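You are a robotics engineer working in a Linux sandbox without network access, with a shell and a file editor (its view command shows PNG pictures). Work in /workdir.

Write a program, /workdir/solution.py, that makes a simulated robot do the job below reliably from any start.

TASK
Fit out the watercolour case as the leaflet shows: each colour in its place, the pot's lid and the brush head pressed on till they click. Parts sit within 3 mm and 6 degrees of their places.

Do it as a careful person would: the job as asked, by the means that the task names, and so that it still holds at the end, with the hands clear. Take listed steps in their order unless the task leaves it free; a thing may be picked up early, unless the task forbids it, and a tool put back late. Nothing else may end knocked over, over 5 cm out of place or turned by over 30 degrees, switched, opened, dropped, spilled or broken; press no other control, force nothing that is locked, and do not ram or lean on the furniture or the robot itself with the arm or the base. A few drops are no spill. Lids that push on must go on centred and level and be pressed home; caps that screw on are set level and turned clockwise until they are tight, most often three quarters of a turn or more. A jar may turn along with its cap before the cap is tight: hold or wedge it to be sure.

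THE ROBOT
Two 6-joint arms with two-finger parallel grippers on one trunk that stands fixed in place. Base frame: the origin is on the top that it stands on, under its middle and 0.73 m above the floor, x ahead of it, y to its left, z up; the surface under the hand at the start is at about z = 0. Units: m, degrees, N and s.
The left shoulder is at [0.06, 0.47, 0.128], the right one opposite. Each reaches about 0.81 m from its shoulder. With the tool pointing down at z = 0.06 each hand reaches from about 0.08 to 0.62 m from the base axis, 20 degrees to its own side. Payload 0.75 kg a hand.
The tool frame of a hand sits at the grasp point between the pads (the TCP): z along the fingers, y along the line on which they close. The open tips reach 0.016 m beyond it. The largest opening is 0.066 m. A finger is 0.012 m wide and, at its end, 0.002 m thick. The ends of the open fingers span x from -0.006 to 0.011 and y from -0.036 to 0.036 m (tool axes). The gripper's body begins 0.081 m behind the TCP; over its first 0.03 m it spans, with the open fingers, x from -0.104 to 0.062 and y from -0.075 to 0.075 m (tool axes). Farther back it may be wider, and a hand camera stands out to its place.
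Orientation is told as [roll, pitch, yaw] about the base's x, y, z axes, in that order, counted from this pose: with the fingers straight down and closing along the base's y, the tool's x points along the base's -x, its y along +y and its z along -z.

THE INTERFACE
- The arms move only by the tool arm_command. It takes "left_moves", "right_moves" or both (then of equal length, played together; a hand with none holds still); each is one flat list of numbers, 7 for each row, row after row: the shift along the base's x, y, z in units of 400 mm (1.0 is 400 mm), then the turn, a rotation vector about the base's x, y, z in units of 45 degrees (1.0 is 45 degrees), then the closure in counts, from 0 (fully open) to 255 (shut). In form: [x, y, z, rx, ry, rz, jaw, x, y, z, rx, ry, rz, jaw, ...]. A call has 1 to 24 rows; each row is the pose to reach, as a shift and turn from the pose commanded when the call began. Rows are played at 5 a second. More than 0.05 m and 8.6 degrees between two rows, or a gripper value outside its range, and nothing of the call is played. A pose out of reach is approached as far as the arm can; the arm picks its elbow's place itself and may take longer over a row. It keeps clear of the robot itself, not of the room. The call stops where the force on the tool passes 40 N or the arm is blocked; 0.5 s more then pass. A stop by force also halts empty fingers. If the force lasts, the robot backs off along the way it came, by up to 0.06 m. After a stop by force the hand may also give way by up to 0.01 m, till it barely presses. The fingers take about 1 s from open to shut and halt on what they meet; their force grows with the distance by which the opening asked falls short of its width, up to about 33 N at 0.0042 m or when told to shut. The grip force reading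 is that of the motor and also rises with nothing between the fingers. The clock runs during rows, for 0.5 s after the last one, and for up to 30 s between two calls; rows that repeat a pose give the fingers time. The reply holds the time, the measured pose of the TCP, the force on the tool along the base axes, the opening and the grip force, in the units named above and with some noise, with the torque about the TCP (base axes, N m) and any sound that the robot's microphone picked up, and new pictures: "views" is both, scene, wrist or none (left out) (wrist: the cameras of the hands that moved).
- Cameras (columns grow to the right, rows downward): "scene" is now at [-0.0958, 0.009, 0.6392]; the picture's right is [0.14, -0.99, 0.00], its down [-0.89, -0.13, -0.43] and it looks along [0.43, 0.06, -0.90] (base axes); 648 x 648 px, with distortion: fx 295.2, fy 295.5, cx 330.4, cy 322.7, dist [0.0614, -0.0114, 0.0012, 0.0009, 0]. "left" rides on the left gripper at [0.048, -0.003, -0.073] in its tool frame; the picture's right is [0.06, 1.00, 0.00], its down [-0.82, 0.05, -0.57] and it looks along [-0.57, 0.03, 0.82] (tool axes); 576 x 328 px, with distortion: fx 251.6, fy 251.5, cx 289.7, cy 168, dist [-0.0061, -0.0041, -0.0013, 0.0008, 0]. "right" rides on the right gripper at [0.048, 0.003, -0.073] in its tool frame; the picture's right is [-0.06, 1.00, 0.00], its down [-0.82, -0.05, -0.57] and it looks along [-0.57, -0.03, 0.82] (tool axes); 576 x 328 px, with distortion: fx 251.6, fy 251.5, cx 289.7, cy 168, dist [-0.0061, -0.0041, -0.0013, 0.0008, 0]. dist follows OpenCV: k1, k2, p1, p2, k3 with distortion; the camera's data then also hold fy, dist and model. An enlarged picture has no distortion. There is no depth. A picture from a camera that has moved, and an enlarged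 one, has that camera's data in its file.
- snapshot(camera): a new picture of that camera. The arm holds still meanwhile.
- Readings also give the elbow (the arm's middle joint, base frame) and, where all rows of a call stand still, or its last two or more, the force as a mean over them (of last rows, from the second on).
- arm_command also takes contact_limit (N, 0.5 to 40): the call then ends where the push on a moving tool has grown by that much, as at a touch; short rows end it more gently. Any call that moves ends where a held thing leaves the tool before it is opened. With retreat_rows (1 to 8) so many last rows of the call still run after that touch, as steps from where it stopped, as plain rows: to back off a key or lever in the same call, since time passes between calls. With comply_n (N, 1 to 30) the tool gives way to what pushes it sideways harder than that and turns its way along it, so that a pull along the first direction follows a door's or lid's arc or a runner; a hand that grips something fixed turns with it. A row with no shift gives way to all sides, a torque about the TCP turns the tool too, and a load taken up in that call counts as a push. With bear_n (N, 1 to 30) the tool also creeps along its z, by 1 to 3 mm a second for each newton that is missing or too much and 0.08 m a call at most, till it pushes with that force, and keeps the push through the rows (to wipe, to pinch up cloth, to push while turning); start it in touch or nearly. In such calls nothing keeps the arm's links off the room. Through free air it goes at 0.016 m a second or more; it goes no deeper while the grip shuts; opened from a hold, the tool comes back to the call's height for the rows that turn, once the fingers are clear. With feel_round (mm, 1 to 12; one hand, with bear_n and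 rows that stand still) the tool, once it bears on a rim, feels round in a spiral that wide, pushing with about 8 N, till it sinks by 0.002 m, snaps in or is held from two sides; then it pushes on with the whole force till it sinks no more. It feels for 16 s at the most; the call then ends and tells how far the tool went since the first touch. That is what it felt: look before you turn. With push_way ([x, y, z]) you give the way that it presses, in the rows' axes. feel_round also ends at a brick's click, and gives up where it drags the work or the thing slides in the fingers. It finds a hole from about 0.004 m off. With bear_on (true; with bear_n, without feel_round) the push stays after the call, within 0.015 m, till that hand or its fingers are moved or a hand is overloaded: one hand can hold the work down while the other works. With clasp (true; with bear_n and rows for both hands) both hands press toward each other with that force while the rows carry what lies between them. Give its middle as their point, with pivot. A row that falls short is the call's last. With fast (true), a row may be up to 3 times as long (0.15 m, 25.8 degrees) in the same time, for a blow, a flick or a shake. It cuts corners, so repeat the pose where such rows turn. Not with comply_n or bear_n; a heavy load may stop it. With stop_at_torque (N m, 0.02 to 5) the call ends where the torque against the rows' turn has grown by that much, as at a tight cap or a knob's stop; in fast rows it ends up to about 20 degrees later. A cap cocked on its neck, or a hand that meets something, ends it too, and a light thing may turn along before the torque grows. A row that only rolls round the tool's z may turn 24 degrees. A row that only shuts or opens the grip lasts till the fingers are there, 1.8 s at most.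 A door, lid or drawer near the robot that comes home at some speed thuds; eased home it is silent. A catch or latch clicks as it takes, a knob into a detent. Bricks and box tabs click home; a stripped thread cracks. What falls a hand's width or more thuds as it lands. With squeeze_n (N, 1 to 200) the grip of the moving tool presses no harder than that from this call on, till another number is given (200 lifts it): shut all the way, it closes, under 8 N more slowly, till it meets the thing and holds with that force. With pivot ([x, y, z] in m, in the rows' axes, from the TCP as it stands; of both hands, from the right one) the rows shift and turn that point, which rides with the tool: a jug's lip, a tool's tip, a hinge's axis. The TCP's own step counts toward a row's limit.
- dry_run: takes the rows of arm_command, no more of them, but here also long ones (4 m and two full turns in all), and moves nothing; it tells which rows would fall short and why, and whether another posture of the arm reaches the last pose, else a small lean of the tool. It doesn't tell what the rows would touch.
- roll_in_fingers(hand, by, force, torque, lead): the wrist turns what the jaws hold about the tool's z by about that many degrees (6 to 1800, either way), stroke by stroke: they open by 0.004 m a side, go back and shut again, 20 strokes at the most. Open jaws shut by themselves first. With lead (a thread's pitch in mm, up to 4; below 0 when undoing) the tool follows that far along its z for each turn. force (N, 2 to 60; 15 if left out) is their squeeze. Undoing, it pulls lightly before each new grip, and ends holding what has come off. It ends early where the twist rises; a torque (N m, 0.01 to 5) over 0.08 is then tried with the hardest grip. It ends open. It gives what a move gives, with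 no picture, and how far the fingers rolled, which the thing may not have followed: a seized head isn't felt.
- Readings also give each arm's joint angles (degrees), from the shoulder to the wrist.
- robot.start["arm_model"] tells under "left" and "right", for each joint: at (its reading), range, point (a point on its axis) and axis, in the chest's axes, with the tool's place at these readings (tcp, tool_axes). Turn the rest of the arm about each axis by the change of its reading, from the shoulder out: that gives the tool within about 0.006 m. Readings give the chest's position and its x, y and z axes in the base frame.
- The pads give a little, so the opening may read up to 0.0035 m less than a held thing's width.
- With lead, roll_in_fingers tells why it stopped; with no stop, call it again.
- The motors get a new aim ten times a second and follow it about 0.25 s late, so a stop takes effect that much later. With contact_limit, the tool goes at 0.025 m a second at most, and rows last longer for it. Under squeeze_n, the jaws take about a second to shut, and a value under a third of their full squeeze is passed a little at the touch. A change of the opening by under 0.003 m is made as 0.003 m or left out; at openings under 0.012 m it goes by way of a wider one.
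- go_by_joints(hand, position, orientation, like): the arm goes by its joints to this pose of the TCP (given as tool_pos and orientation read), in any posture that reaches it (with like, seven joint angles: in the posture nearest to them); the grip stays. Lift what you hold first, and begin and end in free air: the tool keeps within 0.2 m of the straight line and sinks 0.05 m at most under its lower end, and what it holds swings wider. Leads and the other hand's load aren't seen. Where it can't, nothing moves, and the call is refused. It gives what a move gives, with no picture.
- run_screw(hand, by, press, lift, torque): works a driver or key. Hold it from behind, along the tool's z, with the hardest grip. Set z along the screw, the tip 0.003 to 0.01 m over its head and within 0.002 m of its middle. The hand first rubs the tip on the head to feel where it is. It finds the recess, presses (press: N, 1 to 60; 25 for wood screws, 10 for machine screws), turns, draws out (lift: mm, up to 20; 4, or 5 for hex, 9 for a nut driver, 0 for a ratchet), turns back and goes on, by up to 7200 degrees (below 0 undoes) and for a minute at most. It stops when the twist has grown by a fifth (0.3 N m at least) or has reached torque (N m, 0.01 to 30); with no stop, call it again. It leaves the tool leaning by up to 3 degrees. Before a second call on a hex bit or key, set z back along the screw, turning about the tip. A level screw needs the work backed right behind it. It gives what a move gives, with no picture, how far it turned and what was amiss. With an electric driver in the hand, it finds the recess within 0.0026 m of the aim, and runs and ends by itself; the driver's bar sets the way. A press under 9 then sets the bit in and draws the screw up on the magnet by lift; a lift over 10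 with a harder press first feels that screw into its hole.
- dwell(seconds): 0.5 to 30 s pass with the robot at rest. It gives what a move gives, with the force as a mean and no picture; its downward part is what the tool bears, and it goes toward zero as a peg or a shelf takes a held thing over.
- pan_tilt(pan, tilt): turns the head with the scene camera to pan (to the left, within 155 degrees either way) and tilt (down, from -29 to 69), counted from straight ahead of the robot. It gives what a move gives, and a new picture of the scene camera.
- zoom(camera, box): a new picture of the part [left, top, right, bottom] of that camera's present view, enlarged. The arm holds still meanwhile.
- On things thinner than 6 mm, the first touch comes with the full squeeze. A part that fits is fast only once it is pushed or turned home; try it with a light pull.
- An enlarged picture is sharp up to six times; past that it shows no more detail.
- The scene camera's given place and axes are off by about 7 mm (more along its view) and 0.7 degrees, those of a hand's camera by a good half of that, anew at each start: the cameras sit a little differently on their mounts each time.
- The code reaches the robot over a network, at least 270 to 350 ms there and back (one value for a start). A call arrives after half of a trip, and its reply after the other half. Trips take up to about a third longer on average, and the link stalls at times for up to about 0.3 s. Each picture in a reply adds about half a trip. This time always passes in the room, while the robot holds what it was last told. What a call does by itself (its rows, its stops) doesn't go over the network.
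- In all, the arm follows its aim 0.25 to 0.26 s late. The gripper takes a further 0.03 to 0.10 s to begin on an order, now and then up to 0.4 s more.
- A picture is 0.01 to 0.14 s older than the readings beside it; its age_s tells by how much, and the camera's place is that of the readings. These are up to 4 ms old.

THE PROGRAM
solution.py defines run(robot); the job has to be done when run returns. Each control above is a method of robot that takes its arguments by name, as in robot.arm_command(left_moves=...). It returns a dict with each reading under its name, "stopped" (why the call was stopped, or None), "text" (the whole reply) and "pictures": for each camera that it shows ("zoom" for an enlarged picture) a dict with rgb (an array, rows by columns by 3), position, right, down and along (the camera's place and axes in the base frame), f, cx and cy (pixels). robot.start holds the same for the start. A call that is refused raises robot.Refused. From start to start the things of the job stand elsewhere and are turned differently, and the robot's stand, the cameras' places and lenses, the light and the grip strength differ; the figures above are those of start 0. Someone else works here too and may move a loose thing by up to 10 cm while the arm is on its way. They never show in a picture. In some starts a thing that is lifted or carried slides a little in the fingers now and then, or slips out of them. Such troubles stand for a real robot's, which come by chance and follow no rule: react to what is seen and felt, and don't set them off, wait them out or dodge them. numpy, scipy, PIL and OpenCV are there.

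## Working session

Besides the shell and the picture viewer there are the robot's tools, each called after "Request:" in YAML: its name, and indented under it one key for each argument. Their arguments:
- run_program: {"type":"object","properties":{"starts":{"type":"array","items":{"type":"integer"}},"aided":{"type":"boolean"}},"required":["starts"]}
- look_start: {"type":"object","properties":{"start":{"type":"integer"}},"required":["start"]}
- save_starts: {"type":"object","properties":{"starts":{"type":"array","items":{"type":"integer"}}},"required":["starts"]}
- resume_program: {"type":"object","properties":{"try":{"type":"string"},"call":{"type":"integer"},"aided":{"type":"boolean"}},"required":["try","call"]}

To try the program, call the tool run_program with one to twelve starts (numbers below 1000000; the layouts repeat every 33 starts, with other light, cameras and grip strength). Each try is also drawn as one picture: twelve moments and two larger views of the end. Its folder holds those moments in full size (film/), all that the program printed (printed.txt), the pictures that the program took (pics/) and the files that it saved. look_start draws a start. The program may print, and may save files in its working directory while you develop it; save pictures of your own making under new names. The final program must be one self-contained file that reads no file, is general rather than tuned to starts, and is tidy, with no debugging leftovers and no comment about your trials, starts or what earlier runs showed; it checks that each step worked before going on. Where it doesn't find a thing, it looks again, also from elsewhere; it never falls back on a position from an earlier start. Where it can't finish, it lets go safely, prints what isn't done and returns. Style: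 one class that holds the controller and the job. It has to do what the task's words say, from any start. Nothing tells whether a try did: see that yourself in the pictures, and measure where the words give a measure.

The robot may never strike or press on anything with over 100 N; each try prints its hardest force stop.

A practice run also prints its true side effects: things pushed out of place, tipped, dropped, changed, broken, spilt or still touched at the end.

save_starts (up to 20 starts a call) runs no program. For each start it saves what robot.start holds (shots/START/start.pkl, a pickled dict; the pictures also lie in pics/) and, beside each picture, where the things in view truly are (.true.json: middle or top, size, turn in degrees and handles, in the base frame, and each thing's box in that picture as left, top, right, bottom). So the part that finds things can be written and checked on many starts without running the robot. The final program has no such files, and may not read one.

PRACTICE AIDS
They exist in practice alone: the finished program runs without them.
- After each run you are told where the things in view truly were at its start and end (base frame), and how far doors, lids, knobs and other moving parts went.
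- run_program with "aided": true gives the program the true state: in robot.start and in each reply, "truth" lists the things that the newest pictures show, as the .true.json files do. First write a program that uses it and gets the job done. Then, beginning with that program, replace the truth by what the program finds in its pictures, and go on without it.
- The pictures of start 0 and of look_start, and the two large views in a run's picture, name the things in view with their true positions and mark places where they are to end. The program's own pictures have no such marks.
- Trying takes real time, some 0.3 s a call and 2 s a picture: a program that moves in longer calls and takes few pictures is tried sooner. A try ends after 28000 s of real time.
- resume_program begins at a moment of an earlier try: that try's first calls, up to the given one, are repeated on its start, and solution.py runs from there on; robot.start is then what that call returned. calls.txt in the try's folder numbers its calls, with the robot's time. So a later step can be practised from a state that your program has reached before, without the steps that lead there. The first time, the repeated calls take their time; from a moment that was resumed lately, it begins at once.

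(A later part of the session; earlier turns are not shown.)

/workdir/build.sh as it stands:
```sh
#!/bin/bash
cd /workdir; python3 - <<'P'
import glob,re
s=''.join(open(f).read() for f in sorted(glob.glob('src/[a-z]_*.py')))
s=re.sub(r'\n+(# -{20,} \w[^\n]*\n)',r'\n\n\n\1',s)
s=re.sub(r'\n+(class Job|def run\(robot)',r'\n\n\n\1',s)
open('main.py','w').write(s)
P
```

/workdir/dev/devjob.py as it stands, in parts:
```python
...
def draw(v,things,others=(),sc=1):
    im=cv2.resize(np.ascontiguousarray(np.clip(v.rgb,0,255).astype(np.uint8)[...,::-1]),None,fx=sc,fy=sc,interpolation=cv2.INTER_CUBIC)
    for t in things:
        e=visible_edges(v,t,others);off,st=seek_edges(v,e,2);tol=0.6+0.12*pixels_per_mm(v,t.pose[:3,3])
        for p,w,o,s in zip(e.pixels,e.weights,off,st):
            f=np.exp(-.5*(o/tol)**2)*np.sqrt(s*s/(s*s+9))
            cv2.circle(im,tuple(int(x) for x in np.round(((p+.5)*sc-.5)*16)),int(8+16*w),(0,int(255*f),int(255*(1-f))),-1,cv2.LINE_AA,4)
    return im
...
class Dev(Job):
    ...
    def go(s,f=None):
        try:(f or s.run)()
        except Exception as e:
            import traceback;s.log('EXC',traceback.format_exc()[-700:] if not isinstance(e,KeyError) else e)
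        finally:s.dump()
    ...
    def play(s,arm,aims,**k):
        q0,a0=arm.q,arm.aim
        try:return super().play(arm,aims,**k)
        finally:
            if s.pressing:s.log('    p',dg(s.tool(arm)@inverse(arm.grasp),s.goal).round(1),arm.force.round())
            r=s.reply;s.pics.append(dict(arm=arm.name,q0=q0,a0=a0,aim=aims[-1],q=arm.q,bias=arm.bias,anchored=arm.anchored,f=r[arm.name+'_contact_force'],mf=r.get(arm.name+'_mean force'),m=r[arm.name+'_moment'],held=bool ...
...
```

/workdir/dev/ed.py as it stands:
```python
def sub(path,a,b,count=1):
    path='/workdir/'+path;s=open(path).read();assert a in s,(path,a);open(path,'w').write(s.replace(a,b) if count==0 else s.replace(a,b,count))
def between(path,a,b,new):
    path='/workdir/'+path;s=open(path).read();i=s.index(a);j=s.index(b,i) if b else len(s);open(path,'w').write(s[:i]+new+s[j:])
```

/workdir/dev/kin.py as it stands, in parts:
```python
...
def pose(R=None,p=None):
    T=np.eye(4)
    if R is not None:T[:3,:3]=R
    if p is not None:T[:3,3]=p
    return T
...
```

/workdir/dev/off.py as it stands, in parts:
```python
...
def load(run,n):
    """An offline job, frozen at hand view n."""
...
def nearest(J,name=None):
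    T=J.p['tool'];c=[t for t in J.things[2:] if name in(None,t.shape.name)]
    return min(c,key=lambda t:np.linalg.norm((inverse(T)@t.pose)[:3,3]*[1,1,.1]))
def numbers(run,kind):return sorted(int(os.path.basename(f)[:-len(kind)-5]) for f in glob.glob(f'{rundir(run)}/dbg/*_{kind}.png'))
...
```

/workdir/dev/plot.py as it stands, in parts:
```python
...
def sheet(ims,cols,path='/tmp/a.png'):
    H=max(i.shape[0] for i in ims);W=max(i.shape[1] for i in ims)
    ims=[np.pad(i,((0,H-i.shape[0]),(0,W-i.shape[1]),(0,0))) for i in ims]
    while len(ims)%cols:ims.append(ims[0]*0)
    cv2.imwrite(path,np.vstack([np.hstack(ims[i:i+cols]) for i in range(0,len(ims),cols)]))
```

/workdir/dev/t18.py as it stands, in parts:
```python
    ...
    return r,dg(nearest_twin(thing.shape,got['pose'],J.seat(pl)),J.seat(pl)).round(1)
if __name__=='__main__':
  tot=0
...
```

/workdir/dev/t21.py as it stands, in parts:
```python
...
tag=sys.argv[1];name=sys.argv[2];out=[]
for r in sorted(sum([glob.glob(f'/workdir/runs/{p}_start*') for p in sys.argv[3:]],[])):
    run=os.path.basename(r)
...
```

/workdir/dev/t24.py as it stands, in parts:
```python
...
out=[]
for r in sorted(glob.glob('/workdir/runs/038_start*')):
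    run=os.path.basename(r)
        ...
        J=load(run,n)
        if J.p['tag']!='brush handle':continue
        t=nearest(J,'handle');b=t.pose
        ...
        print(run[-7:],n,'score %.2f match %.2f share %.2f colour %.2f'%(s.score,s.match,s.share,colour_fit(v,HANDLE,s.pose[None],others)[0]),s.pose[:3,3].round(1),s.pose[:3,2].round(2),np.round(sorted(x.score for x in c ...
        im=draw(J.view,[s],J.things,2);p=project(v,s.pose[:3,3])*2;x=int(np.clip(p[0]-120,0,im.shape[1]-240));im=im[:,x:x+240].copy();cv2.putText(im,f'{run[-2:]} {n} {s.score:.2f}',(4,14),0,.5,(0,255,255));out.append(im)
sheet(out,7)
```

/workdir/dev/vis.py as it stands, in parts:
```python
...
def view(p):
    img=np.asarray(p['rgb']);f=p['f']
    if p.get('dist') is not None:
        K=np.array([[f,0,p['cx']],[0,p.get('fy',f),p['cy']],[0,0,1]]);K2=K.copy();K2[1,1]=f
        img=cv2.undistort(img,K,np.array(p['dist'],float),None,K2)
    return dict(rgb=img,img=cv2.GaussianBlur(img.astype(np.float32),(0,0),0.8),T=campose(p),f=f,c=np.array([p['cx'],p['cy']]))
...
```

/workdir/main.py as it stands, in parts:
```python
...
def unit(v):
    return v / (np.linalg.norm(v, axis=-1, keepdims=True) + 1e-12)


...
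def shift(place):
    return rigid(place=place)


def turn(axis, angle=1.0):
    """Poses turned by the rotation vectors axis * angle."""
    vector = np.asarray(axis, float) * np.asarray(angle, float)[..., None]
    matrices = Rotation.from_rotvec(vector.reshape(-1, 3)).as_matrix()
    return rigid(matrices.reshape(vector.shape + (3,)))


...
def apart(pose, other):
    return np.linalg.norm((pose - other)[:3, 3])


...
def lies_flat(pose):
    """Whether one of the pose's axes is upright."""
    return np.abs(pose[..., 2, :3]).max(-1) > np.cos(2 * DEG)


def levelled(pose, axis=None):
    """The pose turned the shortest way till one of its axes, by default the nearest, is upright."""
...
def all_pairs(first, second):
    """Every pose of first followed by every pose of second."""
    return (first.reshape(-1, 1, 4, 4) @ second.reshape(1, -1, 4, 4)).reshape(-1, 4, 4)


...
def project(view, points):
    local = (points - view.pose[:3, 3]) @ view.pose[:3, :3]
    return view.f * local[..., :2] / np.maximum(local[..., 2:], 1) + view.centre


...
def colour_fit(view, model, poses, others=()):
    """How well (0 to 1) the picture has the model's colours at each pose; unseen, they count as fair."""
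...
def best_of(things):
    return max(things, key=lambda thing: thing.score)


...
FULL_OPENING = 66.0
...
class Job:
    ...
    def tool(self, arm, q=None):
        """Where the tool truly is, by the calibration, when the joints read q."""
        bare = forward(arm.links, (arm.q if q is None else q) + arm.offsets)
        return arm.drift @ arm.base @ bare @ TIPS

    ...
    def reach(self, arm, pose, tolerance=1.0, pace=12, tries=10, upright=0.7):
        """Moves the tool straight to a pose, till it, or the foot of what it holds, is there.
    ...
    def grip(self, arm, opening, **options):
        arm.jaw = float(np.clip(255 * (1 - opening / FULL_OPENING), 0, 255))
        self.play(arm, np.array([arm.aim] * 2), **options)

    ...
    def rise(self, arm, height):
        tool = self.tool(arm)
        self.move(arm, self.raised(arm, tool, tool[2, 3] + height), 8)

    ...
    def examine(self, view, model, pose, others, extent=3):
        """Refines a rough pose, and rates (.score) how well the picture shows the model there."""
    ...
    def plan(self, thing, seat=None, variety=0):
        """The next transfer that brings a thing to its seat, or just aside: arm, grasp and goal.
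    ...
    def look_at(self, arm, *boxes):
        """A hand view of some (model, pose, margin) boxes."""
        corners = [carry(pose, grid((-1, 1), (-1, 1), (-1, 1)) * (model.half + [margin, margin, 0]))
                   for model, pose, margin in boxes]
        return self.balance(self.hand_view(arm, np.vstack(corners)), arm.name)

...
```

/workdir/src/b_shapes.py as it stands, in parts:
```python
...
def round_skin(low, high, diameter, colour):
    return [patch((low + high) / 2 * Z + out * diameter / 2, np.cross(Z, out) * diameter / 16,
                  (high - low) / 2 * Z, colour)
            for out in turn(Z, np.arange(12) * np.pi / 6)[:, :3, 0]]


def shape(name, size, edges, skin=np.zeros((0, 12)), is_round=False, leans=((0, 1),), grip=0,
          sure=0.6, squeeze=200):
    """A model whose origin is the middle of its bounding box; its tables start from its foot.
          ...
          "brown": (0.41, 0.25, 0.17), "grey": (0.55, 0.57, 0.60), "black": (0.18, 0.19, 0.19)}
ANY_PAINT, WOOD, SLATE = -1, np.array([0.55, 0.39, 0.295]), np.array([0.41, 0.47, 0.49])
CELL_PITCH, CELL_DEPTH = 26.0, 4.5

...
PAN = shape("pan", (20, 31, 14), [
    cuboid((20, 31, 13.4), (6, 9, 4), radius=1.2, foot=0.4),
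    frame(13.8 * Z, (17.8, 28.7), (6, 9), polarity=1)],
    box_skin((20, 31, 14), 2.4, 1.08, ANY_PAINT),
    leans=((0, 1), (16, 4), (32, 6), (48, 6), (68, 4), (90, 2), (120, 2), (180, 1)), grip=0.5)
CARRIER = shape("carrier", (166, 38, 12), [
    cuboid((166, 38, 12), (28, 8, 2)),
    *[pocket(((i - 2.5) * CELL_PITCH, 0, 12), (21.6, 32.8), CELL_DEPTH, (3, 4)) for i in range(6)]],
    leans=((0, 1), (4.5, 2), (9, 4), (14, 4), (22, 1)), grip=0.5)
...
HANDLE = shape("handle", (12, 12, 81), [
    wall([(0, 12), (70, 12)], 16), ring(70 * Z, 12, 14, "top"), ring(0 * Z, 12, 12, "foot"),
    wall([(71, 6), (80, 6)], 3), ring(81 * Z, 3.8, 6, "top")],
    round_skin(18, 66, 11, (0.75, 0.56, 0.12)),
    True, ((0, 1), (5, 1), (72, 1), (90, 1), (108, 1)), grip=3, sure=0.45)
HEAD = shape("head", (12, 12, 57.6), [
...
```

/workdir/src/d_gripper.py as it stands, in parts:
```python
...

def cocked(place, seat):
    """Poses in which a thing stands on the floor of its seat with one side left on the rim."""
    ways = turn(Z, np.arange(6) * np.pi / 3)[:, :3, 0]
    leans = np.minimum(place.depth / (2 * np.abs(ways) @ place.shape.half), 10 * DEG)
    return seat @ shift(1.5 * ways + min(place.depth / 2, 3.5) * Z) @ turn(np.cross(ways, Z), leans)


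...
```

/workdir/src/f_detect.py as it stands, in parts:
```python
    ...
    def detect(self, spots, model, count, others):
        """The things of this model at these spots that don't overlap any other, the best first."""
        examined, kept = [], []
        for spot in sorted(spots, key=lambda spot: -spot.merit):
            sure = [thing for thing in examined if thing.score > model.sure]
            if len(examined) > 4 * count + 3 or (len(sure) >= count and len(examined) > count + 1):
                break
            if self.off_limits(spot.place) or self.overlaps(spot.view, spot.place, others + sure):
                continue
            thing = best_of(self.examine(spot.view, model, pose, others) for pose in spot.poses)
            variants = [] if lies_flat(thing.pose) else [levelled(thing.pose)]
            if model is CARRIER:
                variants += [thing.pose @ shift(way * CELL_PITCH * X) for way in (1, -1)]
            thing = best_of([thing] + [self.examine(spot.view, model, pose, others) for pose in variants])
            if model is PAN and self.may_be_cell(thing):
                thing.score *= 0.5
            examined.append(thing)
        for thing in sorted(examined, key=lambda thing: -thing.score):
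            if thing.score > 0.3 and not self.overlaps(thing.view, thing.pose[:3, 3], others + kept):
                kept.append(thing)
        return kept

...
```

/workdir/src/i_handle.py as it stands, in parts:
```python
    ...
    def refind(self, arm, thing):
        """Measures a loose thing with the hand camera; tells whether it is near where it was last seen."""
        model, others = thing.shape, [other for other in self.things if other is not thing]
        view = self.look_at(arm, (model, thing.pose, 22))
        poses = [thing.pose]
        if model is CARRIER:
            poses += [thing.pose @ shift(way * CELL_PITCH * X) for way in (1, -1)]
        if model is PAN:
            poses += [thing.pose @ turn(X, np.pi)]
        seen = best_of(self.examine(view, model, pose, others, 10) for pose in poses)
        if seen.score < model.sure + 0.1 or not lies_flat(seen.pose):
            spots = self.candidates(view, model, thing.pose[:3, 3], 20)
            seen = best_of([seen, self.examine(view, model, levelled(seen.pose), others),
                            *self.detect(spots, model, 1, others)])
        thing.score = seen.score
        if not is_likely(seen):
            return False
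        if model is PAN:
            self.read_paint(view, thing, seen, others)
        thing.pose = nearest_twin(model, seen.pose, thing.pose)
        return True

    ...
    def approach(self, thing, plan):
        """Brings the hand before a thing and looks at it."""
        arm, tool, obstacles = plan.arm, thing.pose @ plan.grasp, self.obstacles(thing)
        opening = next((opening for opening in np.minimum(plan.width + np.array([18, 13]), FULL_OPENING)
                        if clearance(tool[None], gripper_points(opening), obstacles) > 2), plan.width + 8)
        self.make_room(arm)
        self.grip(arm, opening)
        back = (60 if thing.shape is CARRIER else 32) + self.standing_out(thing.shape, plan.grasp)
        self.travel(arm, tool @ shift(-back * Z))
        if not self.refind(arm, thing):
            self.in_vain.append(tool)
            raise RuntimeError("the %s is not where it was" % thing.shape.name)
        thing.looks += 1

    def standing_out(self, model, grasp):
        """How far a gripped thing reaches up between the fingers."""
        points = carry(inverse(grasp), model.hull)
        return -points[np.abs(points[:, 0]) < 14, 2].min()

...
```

View /tmp/a.png

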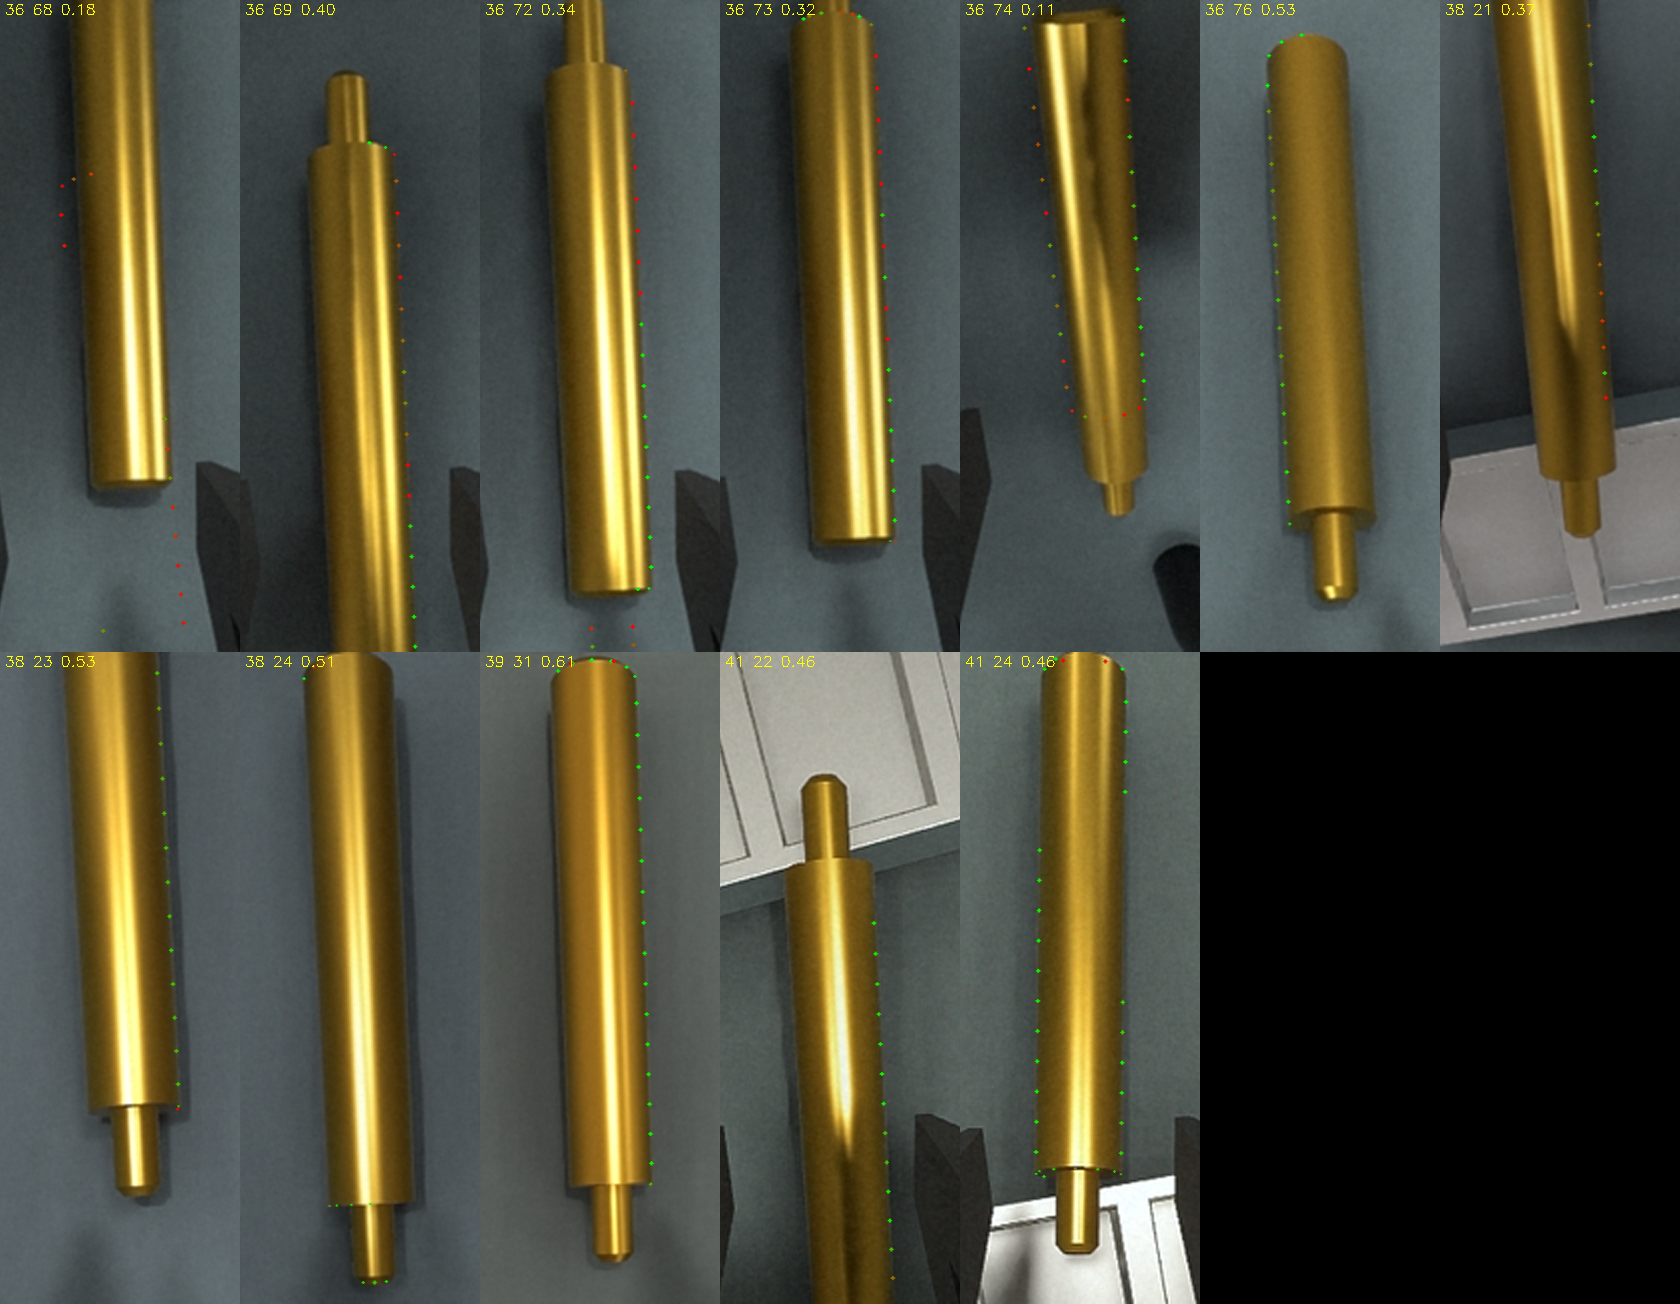

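```bash
cd /workdir/dev; cat > t25.py <<'P'
from off import *
def flattened(view,k=0.75):
    level=(view.smooth/view.white.astype(np.float32)).mean(2,keepdims=True)+0.03
    return SimpleNamespace(**{**vars(view),'smooth':view.smooth*(0.45/level)**k})
if __name__=='__main__':
  out=[]
  for r in sorted(glob.glob('/workdir/runs/038_start*')+glob.glob('/workdir/runs/039_start*')):
    run=os.path.basename(r)
    for n in numbers(run,'refind'):
        J=load(run,n)
        if J.p['tag']!='brush handle':continue
        t=nearest(J,'handle');b=t.pose
        if b[2,2]>.9 and run[:3]=='038':continue
        v0=J.look_at();others=[o for o in J.things if o is not t];o=[]
        for k in (0,.6,1):
            v=flattened(v0,k)
            c=[J.examine(v,HANDLE,b@shift(d*Z)@f,others,10) for d in (-30,-15,0,15,30) for f in (np.eye(4),turn(X,np.pi))] if b[2,2]<.9 else [J.examine(v,HANDLE,b,others,10)]
            s=best_of(c);wrong=[x.score for x in c if apart(x.pose,s.pose)>3 or x.pose[:3,2]@s.pose[:3,2]<0]
            o.append('%.2f (m%.2f c%.2f; %.2f) %s'%(s.score,s.match,colour_fit(v,HANDLE,s.pose[None],others)[0],max(wrong,default=0),s.pose[:3,3].round(1)))
        print(run[-2:],n,*o,flush=True)
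        v.rgb=v.smooth*1.3;im=draw(v,[s],others,1);p=project(v,s.pose[:3,3]);x=int(np.clip(p[0]-70,0,im.shape[1]-140));im=im[:,x:x+140].copy();cv2.putText(im,f'{run[-2:]} {n} {s.score:.2f}',(4,14),0,.5,(0,255,255));out.append(im)
  sheet(out,12)
P
python3 t25.py
```

```text
36 68 0.22 (m0.34 c0.65; 0.20) [ 309.7 -301.8   17.7] 0.29 (m0.37 c0.78; 0.25) [ 310.1 -300.3   17.4] 0.34 (m0.47 c0.76; 0.34) [ 309.8 -300.4   17.2]
36 69 0.40 (m0.52 c0.77; 0.36) [ 310.4 -300.    17.3] 0.48 (m0.56 c0.86; 0.47) [ 310.3 -300.1   17. ] 0.54 (m0.60 c0.90; 0.47) [ 310.4 -300.2   16.9]
36 72 0.35 (m0.51 c0.68; 0.35) [ 319.3 -297.1   17.5] 0.31 (m0.44 c0.70; 0.29) [ 310.3 -300.    17.2] 0.35 (m0.48 c0.73; 0.32) [ 310.6 -300.1   17.4]
36 73 0.34 (m0.46 c0.74; 0.28) [ 311.9 -301.1   17.4] 0.32 (m0.43 c0.76; 0.28) [ 310.1 -300.3   17.1] 0.39 (m0.50 c0.79; 0.36) [ 310.1 -300.3   17.2]
36 74 0.32 (m0.43 c0.76; 0.17) [ 310.3 -298.6   17.4] 0.40 (m0.61 c0.89; 0.23) [ 310.9 -298.6   16.7] 0.45 (m0.64 c0.92; 0.41) [ 310.9 -298.7   16.4]
36 76 0.53 (m0.72 c0.95; 0.49) [ 292.8 -241.2   16.2] 0.48 (m0.66 c0.96; 0.39) [ 292.5 -241.    15.6] 0.42 (m0.59 c0.95; 0.32) [ 292.6 -240.9   15.7]
38 21 0.37 (m0.58 c0.75; 0.35) [ 355.9 -176.    18. ] 0.46 (m0.59 c0.90; 0.44) [ 358.5 -176.    17.9] 0.50 (m0.63 c0.91; 0.49) [ 347.8 -174.7   17.8]
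38 23 0.53 (m0.69 c0.76; 0.46) [299.4 -50.4  17.1] 0.52 (m0.65 c0.79; 0.45) [299.4 -50.4  17.1] 0.46 (m0.58 c0.80; 0.39) [299.4 -50.5  17.2]
38 24 0.51 (m0.69 c0.74; 0.49) [299.7 -50.9  17.5] 0.51 (m0.67 c0.77; 0.49) [299.7 -50.8  17.4] 0.44 (m0.56 c0.78; 0.41) [299.7 -50.7  17.2]
39 31 0.61 (m0.78 c0.78; 0.54) [ 328.9 -180.9   16.4] 0.55 (m0.66 c0.83; 0.55) [ 328.9 -181.    16.4] 0.48 (m0.57 c0.85; 0.48) [ 329.  -181.    16.6]
41 22 0.46 (m0.73 c0.74; 0.46) [ 356.  -113.2   17.9] 0.56 (m0.70 c0.83; 0.54) [ 354.7 -112.8   17.7] 0.59 (m0.71 c0.87; 0.58) [ 354.7 -112.8   17.6]
41 24 0.46 (m0.74 c0.82; 0.42) [ 340.5 -110.1   20.6] 0.52 (m0.79 c0.85; 0.50) [ 349.8 -111.8   18.7] 0.54 (m0.80 c0.86; 0.48) [ 350.2 -111.8   17.8]
12 163 0.84 (m0.81 c0.96; 0.00) [ 338.3 -286.5   52. ] 0.72 (m0.70 c0.94; 0.00) [ 338.3 -286.5   52. ] 0.48 (m0.45 c0.93; 0.00) [ 338.1 -286.7   52.1]
13 186 0.74 (m0.71 c0.95; 0.00) [ 326.4 -338.8   52. ] 0.60 (m0.59 c0.92; 0.00) [ 326.4 -338.8   52. ] 0.35 (m0.33 c0.89; 0.00) [ 326.7 -338.2   52.4]
14 174 0.85 (m0.80 c0.98; 0.00) [ 326.  -291.3   52. ] 0.76 (m0.72 c0.97; 0.00) [ 326.  -291.2   51.9] 0.46 (m0.42 c0.96; 0.00) [ 326.  -291.8   52.2]
15 165 0.84 (m0.79 c0.98; 0.00) [ 330.2 -293.2   52.5] 0.78 (m0.74 c0.98; 0.00) [ 329.8 -292.7   52. ] 0.58 (m0.54 c0.97; 0.00) [ 329.5 -292.5   51.7]
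15 166 0.85 (m0.81 c0.97; 0.00) [ 330.2 -292.9   52.5] 0.77 (m0.74 c0.96; 0.00) [ 329.8 -292.5   52. ] 0.58 (m0.55 c0.95; 0.00) [ 329.3 -291.9   51.5]
16 168 0.83 (m0.80 c0.97; 0.00) [ 333.8 -225.4   51.7] 0.70 (m0.66 c0.96; 0.00) [ 333.8 -225.4   51.6] 0.44 (m0.41 c0.94; 0.00) [ 334.  -226.1   52. ]
17 174 0.85 (m0.81 c0.97; 0.00) [ 338.6 -325.4   52.2] 0.74 (m0.71 c0.96; 0.00) [ 338.5 -325.2   51.9] 0.45 (m0.41 c0.95; 0.00) [ 339.  -325.4   52.2]
17 175 0.75 (m0.72 c0.97; 0.00) [ 340.  -325.5   52. ] 0.65 (m0.62 c0.95; 0.00) [ 340.1 -325.4   52. ] 0.36 (m0.33 c0.92; 0.00) [ 339.6 -325.1   52.3]
18 162 0.79 (m0.76 c0.96; 0.00) [ 331.5 -285.4   52.3] 0.72 (m0.69 c0.95; 0.00) [ 331.6 -285.6   52.2] 0.58 (m0.54 c0.97; 0.00) [ 331.7 -286.3   51.9]
18 163 0.77 (m0.74 c0.96; 0.00) [ 331.8 -285.8   52.2] 0.68 (m0.66 c0.95; 0.00) [ 331.8 -285.9   52.1] 0.52 (m0.49 c0.94; 0.00) [ 332.1 -286.6   51.9]
19 143 0.85 (m0.82 c0.97; 0.00) [ 331.6 -335.7   52.2] 0.80 (m0.77 c0.97; 0.00) [ 331.3 -335.4   51.9] 0.61 (m0.58 c0.96; 0.00) [ 331.5 -335.4   52. ]
19 144 0.79 (m0.76 c0.95; 0.00) [ 329.2 -335.2   52.1] 0.75 (m0.72 c0.96; 0.00) [ 329.3 -335.4   51.9] 0.62 (m0.59 c0.96; 0.00) [ 329.4 -336.3   51.4]
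```

View /tmp/a.png

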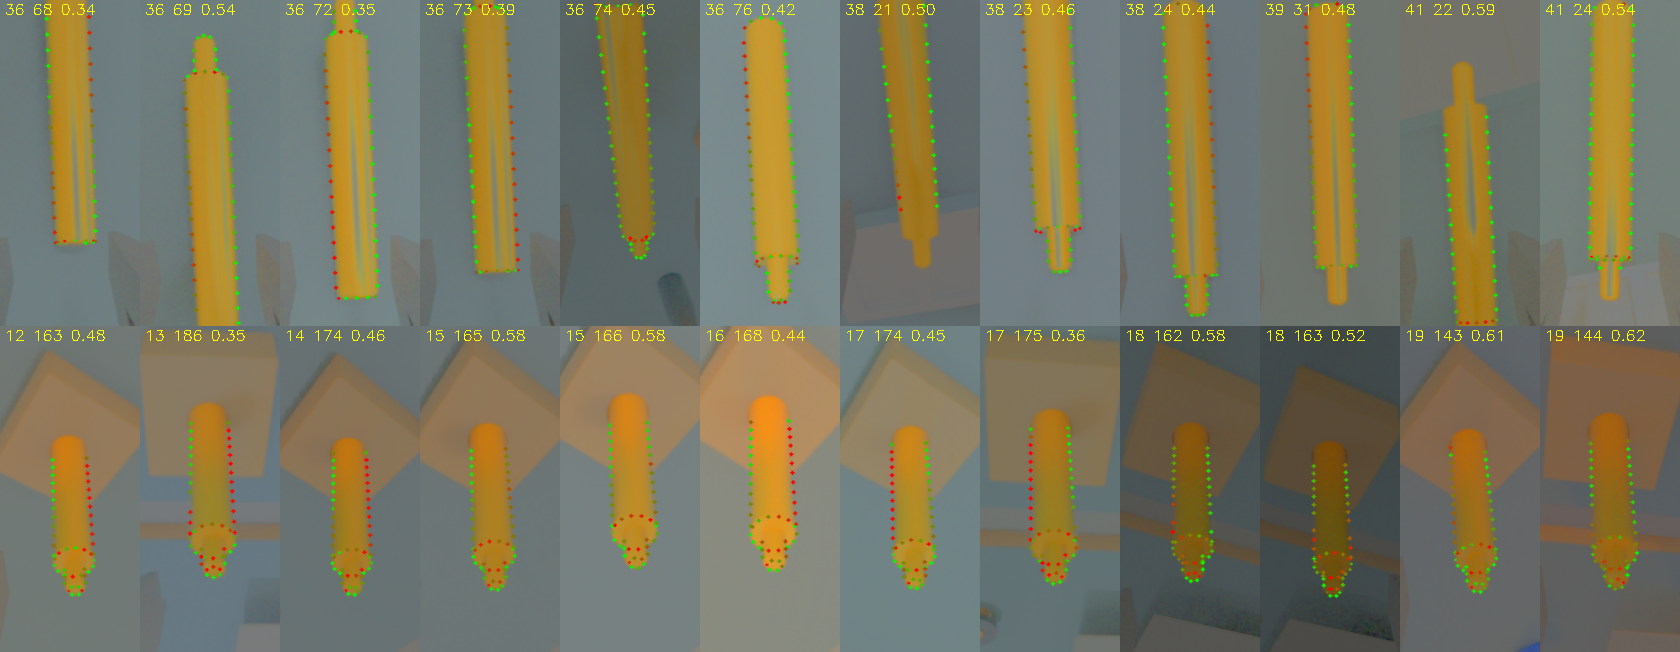

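```bash
cd /workdir; PYTHONPATH=dev python3 - <<'P'
from ed import *
sub('src/b_shapes.py','''    round_skin(18, 66, 11, (0.75, 0.56, 0.12)),
''','''    [face for piece in ((1, 17, 11), (19, 50, 11), (54, 69, 11), (71, 80, 5))
     for face in round_skin(*piece, BRASS)],
''')
sub('src/b_shapes.py','''ANY_PAINT, WOOD, SLATE = -1, np.array([0.55, 0.39, 0.295]), np.array([0.41, 0.47, 0.49])
''','''ANY_PAINT, WOOD, SLATE, BRASS = -1, (0.55, 0.39, 0.295), (0.41, 0.47, 0.49), (0.75, 0.56, 0.12)
''')
sub('src/d_gripper.py','''def cocked(place, seat):''','''def lookalikes(model, pose):
    """Other poses that a model at this pose is easily mistaken for."""
    if model is CARRIER:
        return [*pose @ shift(np.outer((1, -1), CELL_PITCH * X))]
    if model is HANDLE and abs(pose[2, 2]) < 0.5:
        return [*pose @ all_pairs(shift(np.outer(range(-24, 25, 6), Z)), turn(X, (0, np.pi)))]
    return []


def cocked(place, seat):''')
sub('src/f_detect.py','''            variants = [] if lies_flat(thing.pose) else [levelled(thing.pose)]
            if model is CARRIER:
                variants += [thing.pose @ shift(way * CELL_PITCH * X) for way in (1, -1)]
''','''            variants = lookalikes(model, thing.pose) + [levelled(thing.pose)] * (not lies_flat(thing.pose))
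''')
sub('src/i_handle.py','''        poses = [thing.pose]
        if model is CARRIER:
            poses += [thing.pose @ shift(way * CELL_PITCH * X) for way in (1, -1)]
        if model is PAN:
            poses += [thing.pose @ turn(X, np.pi)]
''','''        poses = [thing.pose, *lookalikes(model, thing.pose)]
        if model is PAN:
            poses.append(thing.pose @ turn(X, np.pi))
''')
sub('src/i_handle.py','''        back = (60 if thing.shape is CARRIER else 32) + self.standing_out(thing.shape, plan.grasp)
''','''        is_long = np.abs(thing.pose[:2, :3] * thing.shape.half).max() > 27
        back = (60 if is_long else 32) + self.standing_out(thing.shape, plan.grasp)
''')
P
./build.sh; cd dev; cat > t24.py <<'P'
from off import *
out=[]
for r in sorted(sum([glob.glob(f'/workdir/runs/{p}_start*') for p in sys.argv[1:]],[])):
    run=os.path.basename(r)
    for n in numbers(run,'refind'):
        J=load(run,n)
        if J.p['tag']!='brush handle':continue
        t=nearest(J,'handle');b=t.pose
        if b[2,2]>.9 and run[:3]=='038':continue
        v=J.look_at();others=[o for o in J.things if o is not t]
        c=[J.examine(v,HANDLE,p,others,10) for p in [b]+lookalikes(HANDLE,b)]
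        s=best_of(c);wrong=[x.score for x in c if apart(x.pose,s.pose)>3 or x.pose[:3,2]@s.pose[:3,2]<0]
        print(run[-7:],n,'score %.2f match %.2f share %.2f colour %.2f wrong %.2f'%(s.score,s.match,s.share,colour_fit(v,HANDLE,s.pose[None],others)[0],max(wrong,default=0)),s.pose[:3,3].round(1),s.pose[:3,2].round(2),flush=True)
        im=draw(v,[s],others,1);p=project(v,s.pose[:3,3]);x=int(np.clip(p[0]-70,0,im.shape[1]-140));im=im[:,x:x+140].copy();cv2.putText(im,f'{run[-2:]} {n} {s.score:.2f}',(4,14),0,.5,(0,255,255));out.append(im)
sheet(out,12)
P
python3 t24.py 038 039
```

```text
start36 68 score 0.42 match 0.60 share 0.66 colour 0.74 wrong 0.28 [ 310.4 -301.7   17.3] [-0.9  -0.44  0.  ]
start36 69 score 0.42 match 0.52 share 0.90 colour 0.81 wrong 0.38 [ 310.4 -300.1   17.3] [-0.9  -0.43 -0.  ]
start36 72 score 0.36 match 0.54 share 0.84 colour 0.67 wrong 0.35 [ 326.  -293.7   17.3] [-0.9  -0.44 -0.  ]
start36 73 score 0.36 match 0.53 share 0.83 colour 0.67 wrong 0.30 [ 310.  -300.5   16.8] [-0.9  -0.44  0.  ]
start36 74 score 0.32 match 0.43 share 0.96 colour 0.75 wrong 0.21 [ 310.3 -298.6   17.4] [-0.9  -0.44 -0.01]
start36 76 score 0.53 match 0.72 share 0.94 colour 0.96 wrong 0.47 [ 292.8 -241.2   16.2] [-0.89  0.46 -0.  ]
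start38 21 score 0.42 match 0.54 share 0.63 colour 0.84 wrong 0.40 [ 347.1 -174.8   17.9] [ 0.99 -0.13 -0.  ]
start38 23 score 0.52 match 0.69 share 0.74 colour 0.76 wrong 0.44 [299.4 -50.4  17.1] [ 0.95 -0.31 -0.  ]
start38 24 score 0.54 match 0.71 share 0.94 colour 0.77 wrong 0.51 [299.8 -51.   16.6] [ 0.95 -0.31  0.  ]
start39 31 score 0.61 match 0.78 share 0.83 colour 0.78 wrong 0.56 [ 328.9 -180.9   16.5] [ 0.11 -0.99 -0.  ]
start41 22 score 0.50 match 0.66 share 0.64 colour 0.80 wrong 0.49 [ 354.9 -112.9   17.9] [-0.98  0.21 -0.  ]
start41 24 score 0.48 match 0.79 share 0.85 colour 0.79 wrong 0.45 [ 349.9 -111.9   19.9] [ 0.97 -0.2   0.11]
start12 163 score 0.84 match 0.81 share 0.77 colour 0.95 wrong 0.00 [ 338.3 -286.5   52. ] [ 0.   -0.01  1.  ]
start13 186 score 0.74 match 0.71 share 0.75 colour 0.96 wrong 0.00 [ 326.4 -338.8   52. ] [0.01 0.   1.  ]
start14 174 score 0.85 match 0.80 share 0.80 colour 0.98 wrong 0.00 [ 326.  -291.3   52. ] [ 0. -0.  1.]
start15 165 score 0.84 match 0.79 share 0.81 colour 0.98 wrong 0.00 [ 330.2 -293.2   52.5] [0. 0. 1.]
start15 166 score 0.85 match 0.81 share 0.82 colour 0.97 wrong 0.00 [ 330.2 -292.9   52.5] [0. 0. 1.]
start16 168 score 0.83 match 0.80 share 0.77 colour 0.97 wrong 0.00 [ 333.8 -225.4   51.7] [ 0.   -0.01  1.  ]
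start17 174 score 0.84 match 0.81 share 0.82 colour 0.96 wrong 0.00 [ 338.6 -325.4   52.2] [ 0. -0.  1.]
start17 175 score 0.76 match 0.72 share 0.77 colour 0.97 wrong 0.00 [ 340.  -325.5   52. ] [0. 0. 1.]
start18 162 score 0.79 match 0.76 share 0.77 colour 0.96 wrong 0.00 [ 331.5 -285.4   52.3] [0.01 0.   1.  ]
start18 163 score 0.76 match 0.74 share 0.77 colour 0.95 wrong 0.00 [ 331.8 -285.8   52.2] [0. 0. 1.]
start19 143 score 0.85 match 0.82 share 0.81 colour 0.97 wrong 0.00 [ 331.6 -335.7   52.2] [ 0. -0.  1.]
start19 144 score 0.79 match 0.76 share 0.80 colour 0.96 wrong 0.00 [ 329.2 -335.2   52.1] [ 0. -0.  1.]
```

View /tmp/a.png

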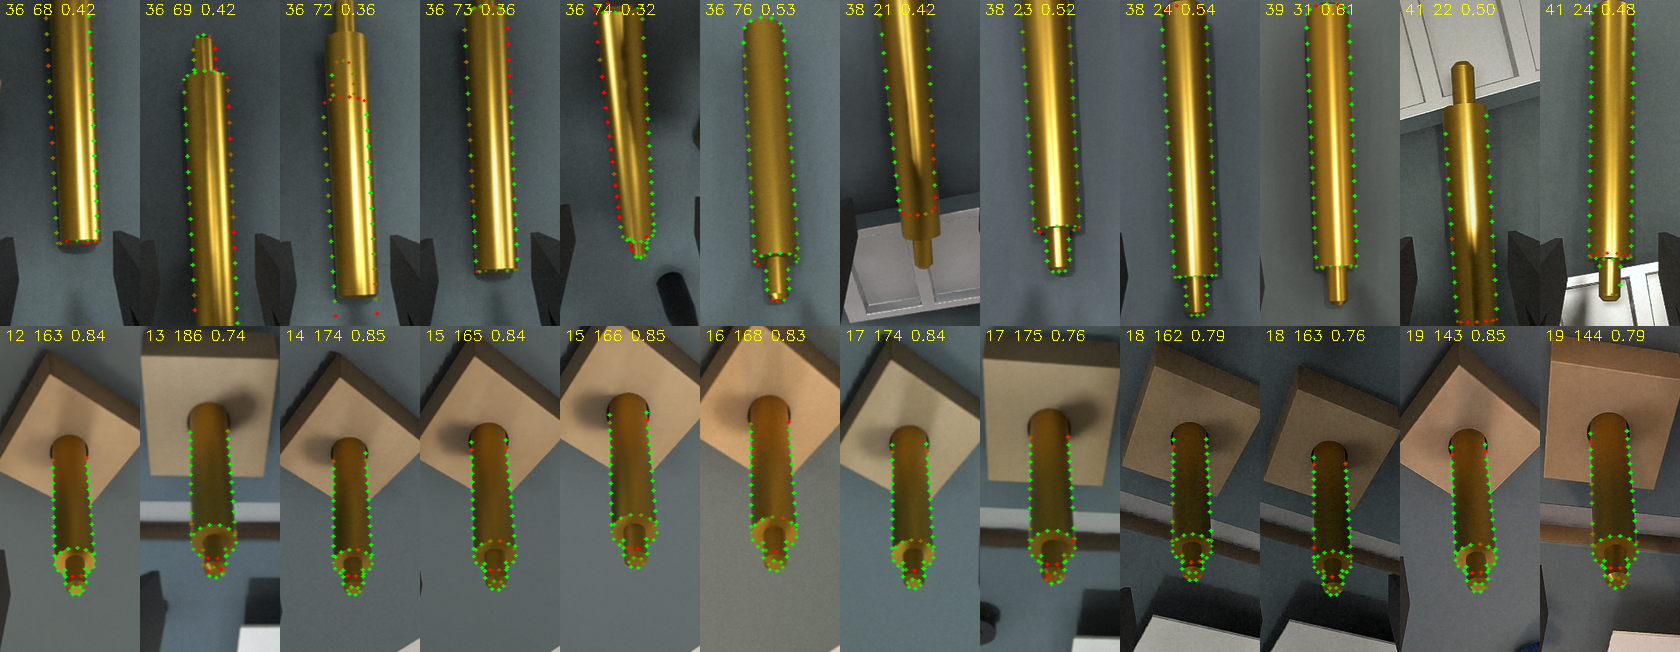

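```bash
cd /workdir; PYTHONPATH=dev python3 - <<'P'
from ed import *
between('dev/devjob.py',"            if s.drop_high:s.reach","    drop=();",'''            r=np.random.default_rng(int(abs(thing.pose[0,3])*1000));way=unit((plan.goal-thing.pose)[:3,3]*[1,1,0])*r.uniform(10,45)+r.uniform(5,25)*Z
            s.reach(arm,shift(way)@s.tool(arm),5,10)
            s.grip(arm,FULL_OPENING);s.play(arm,np.array([arm.aim]*5));s.rise(arm,60);s.grip(arm,0);raise RuntimeError('DROP emulated')
''')
P
cat > solution.py <<'P'
import sys
sys.path.insert(0,'/workdir');sys.path.insert(0,'/workdir/dev')
from devjob import *
def run(robot):
    J=Dev(robot);J.limit=22;J.only=['pot','lid','brush handle','brush head'];J.drop=['pot','lid','handle','head'];J.go()
P
```

```text
(no output)
```

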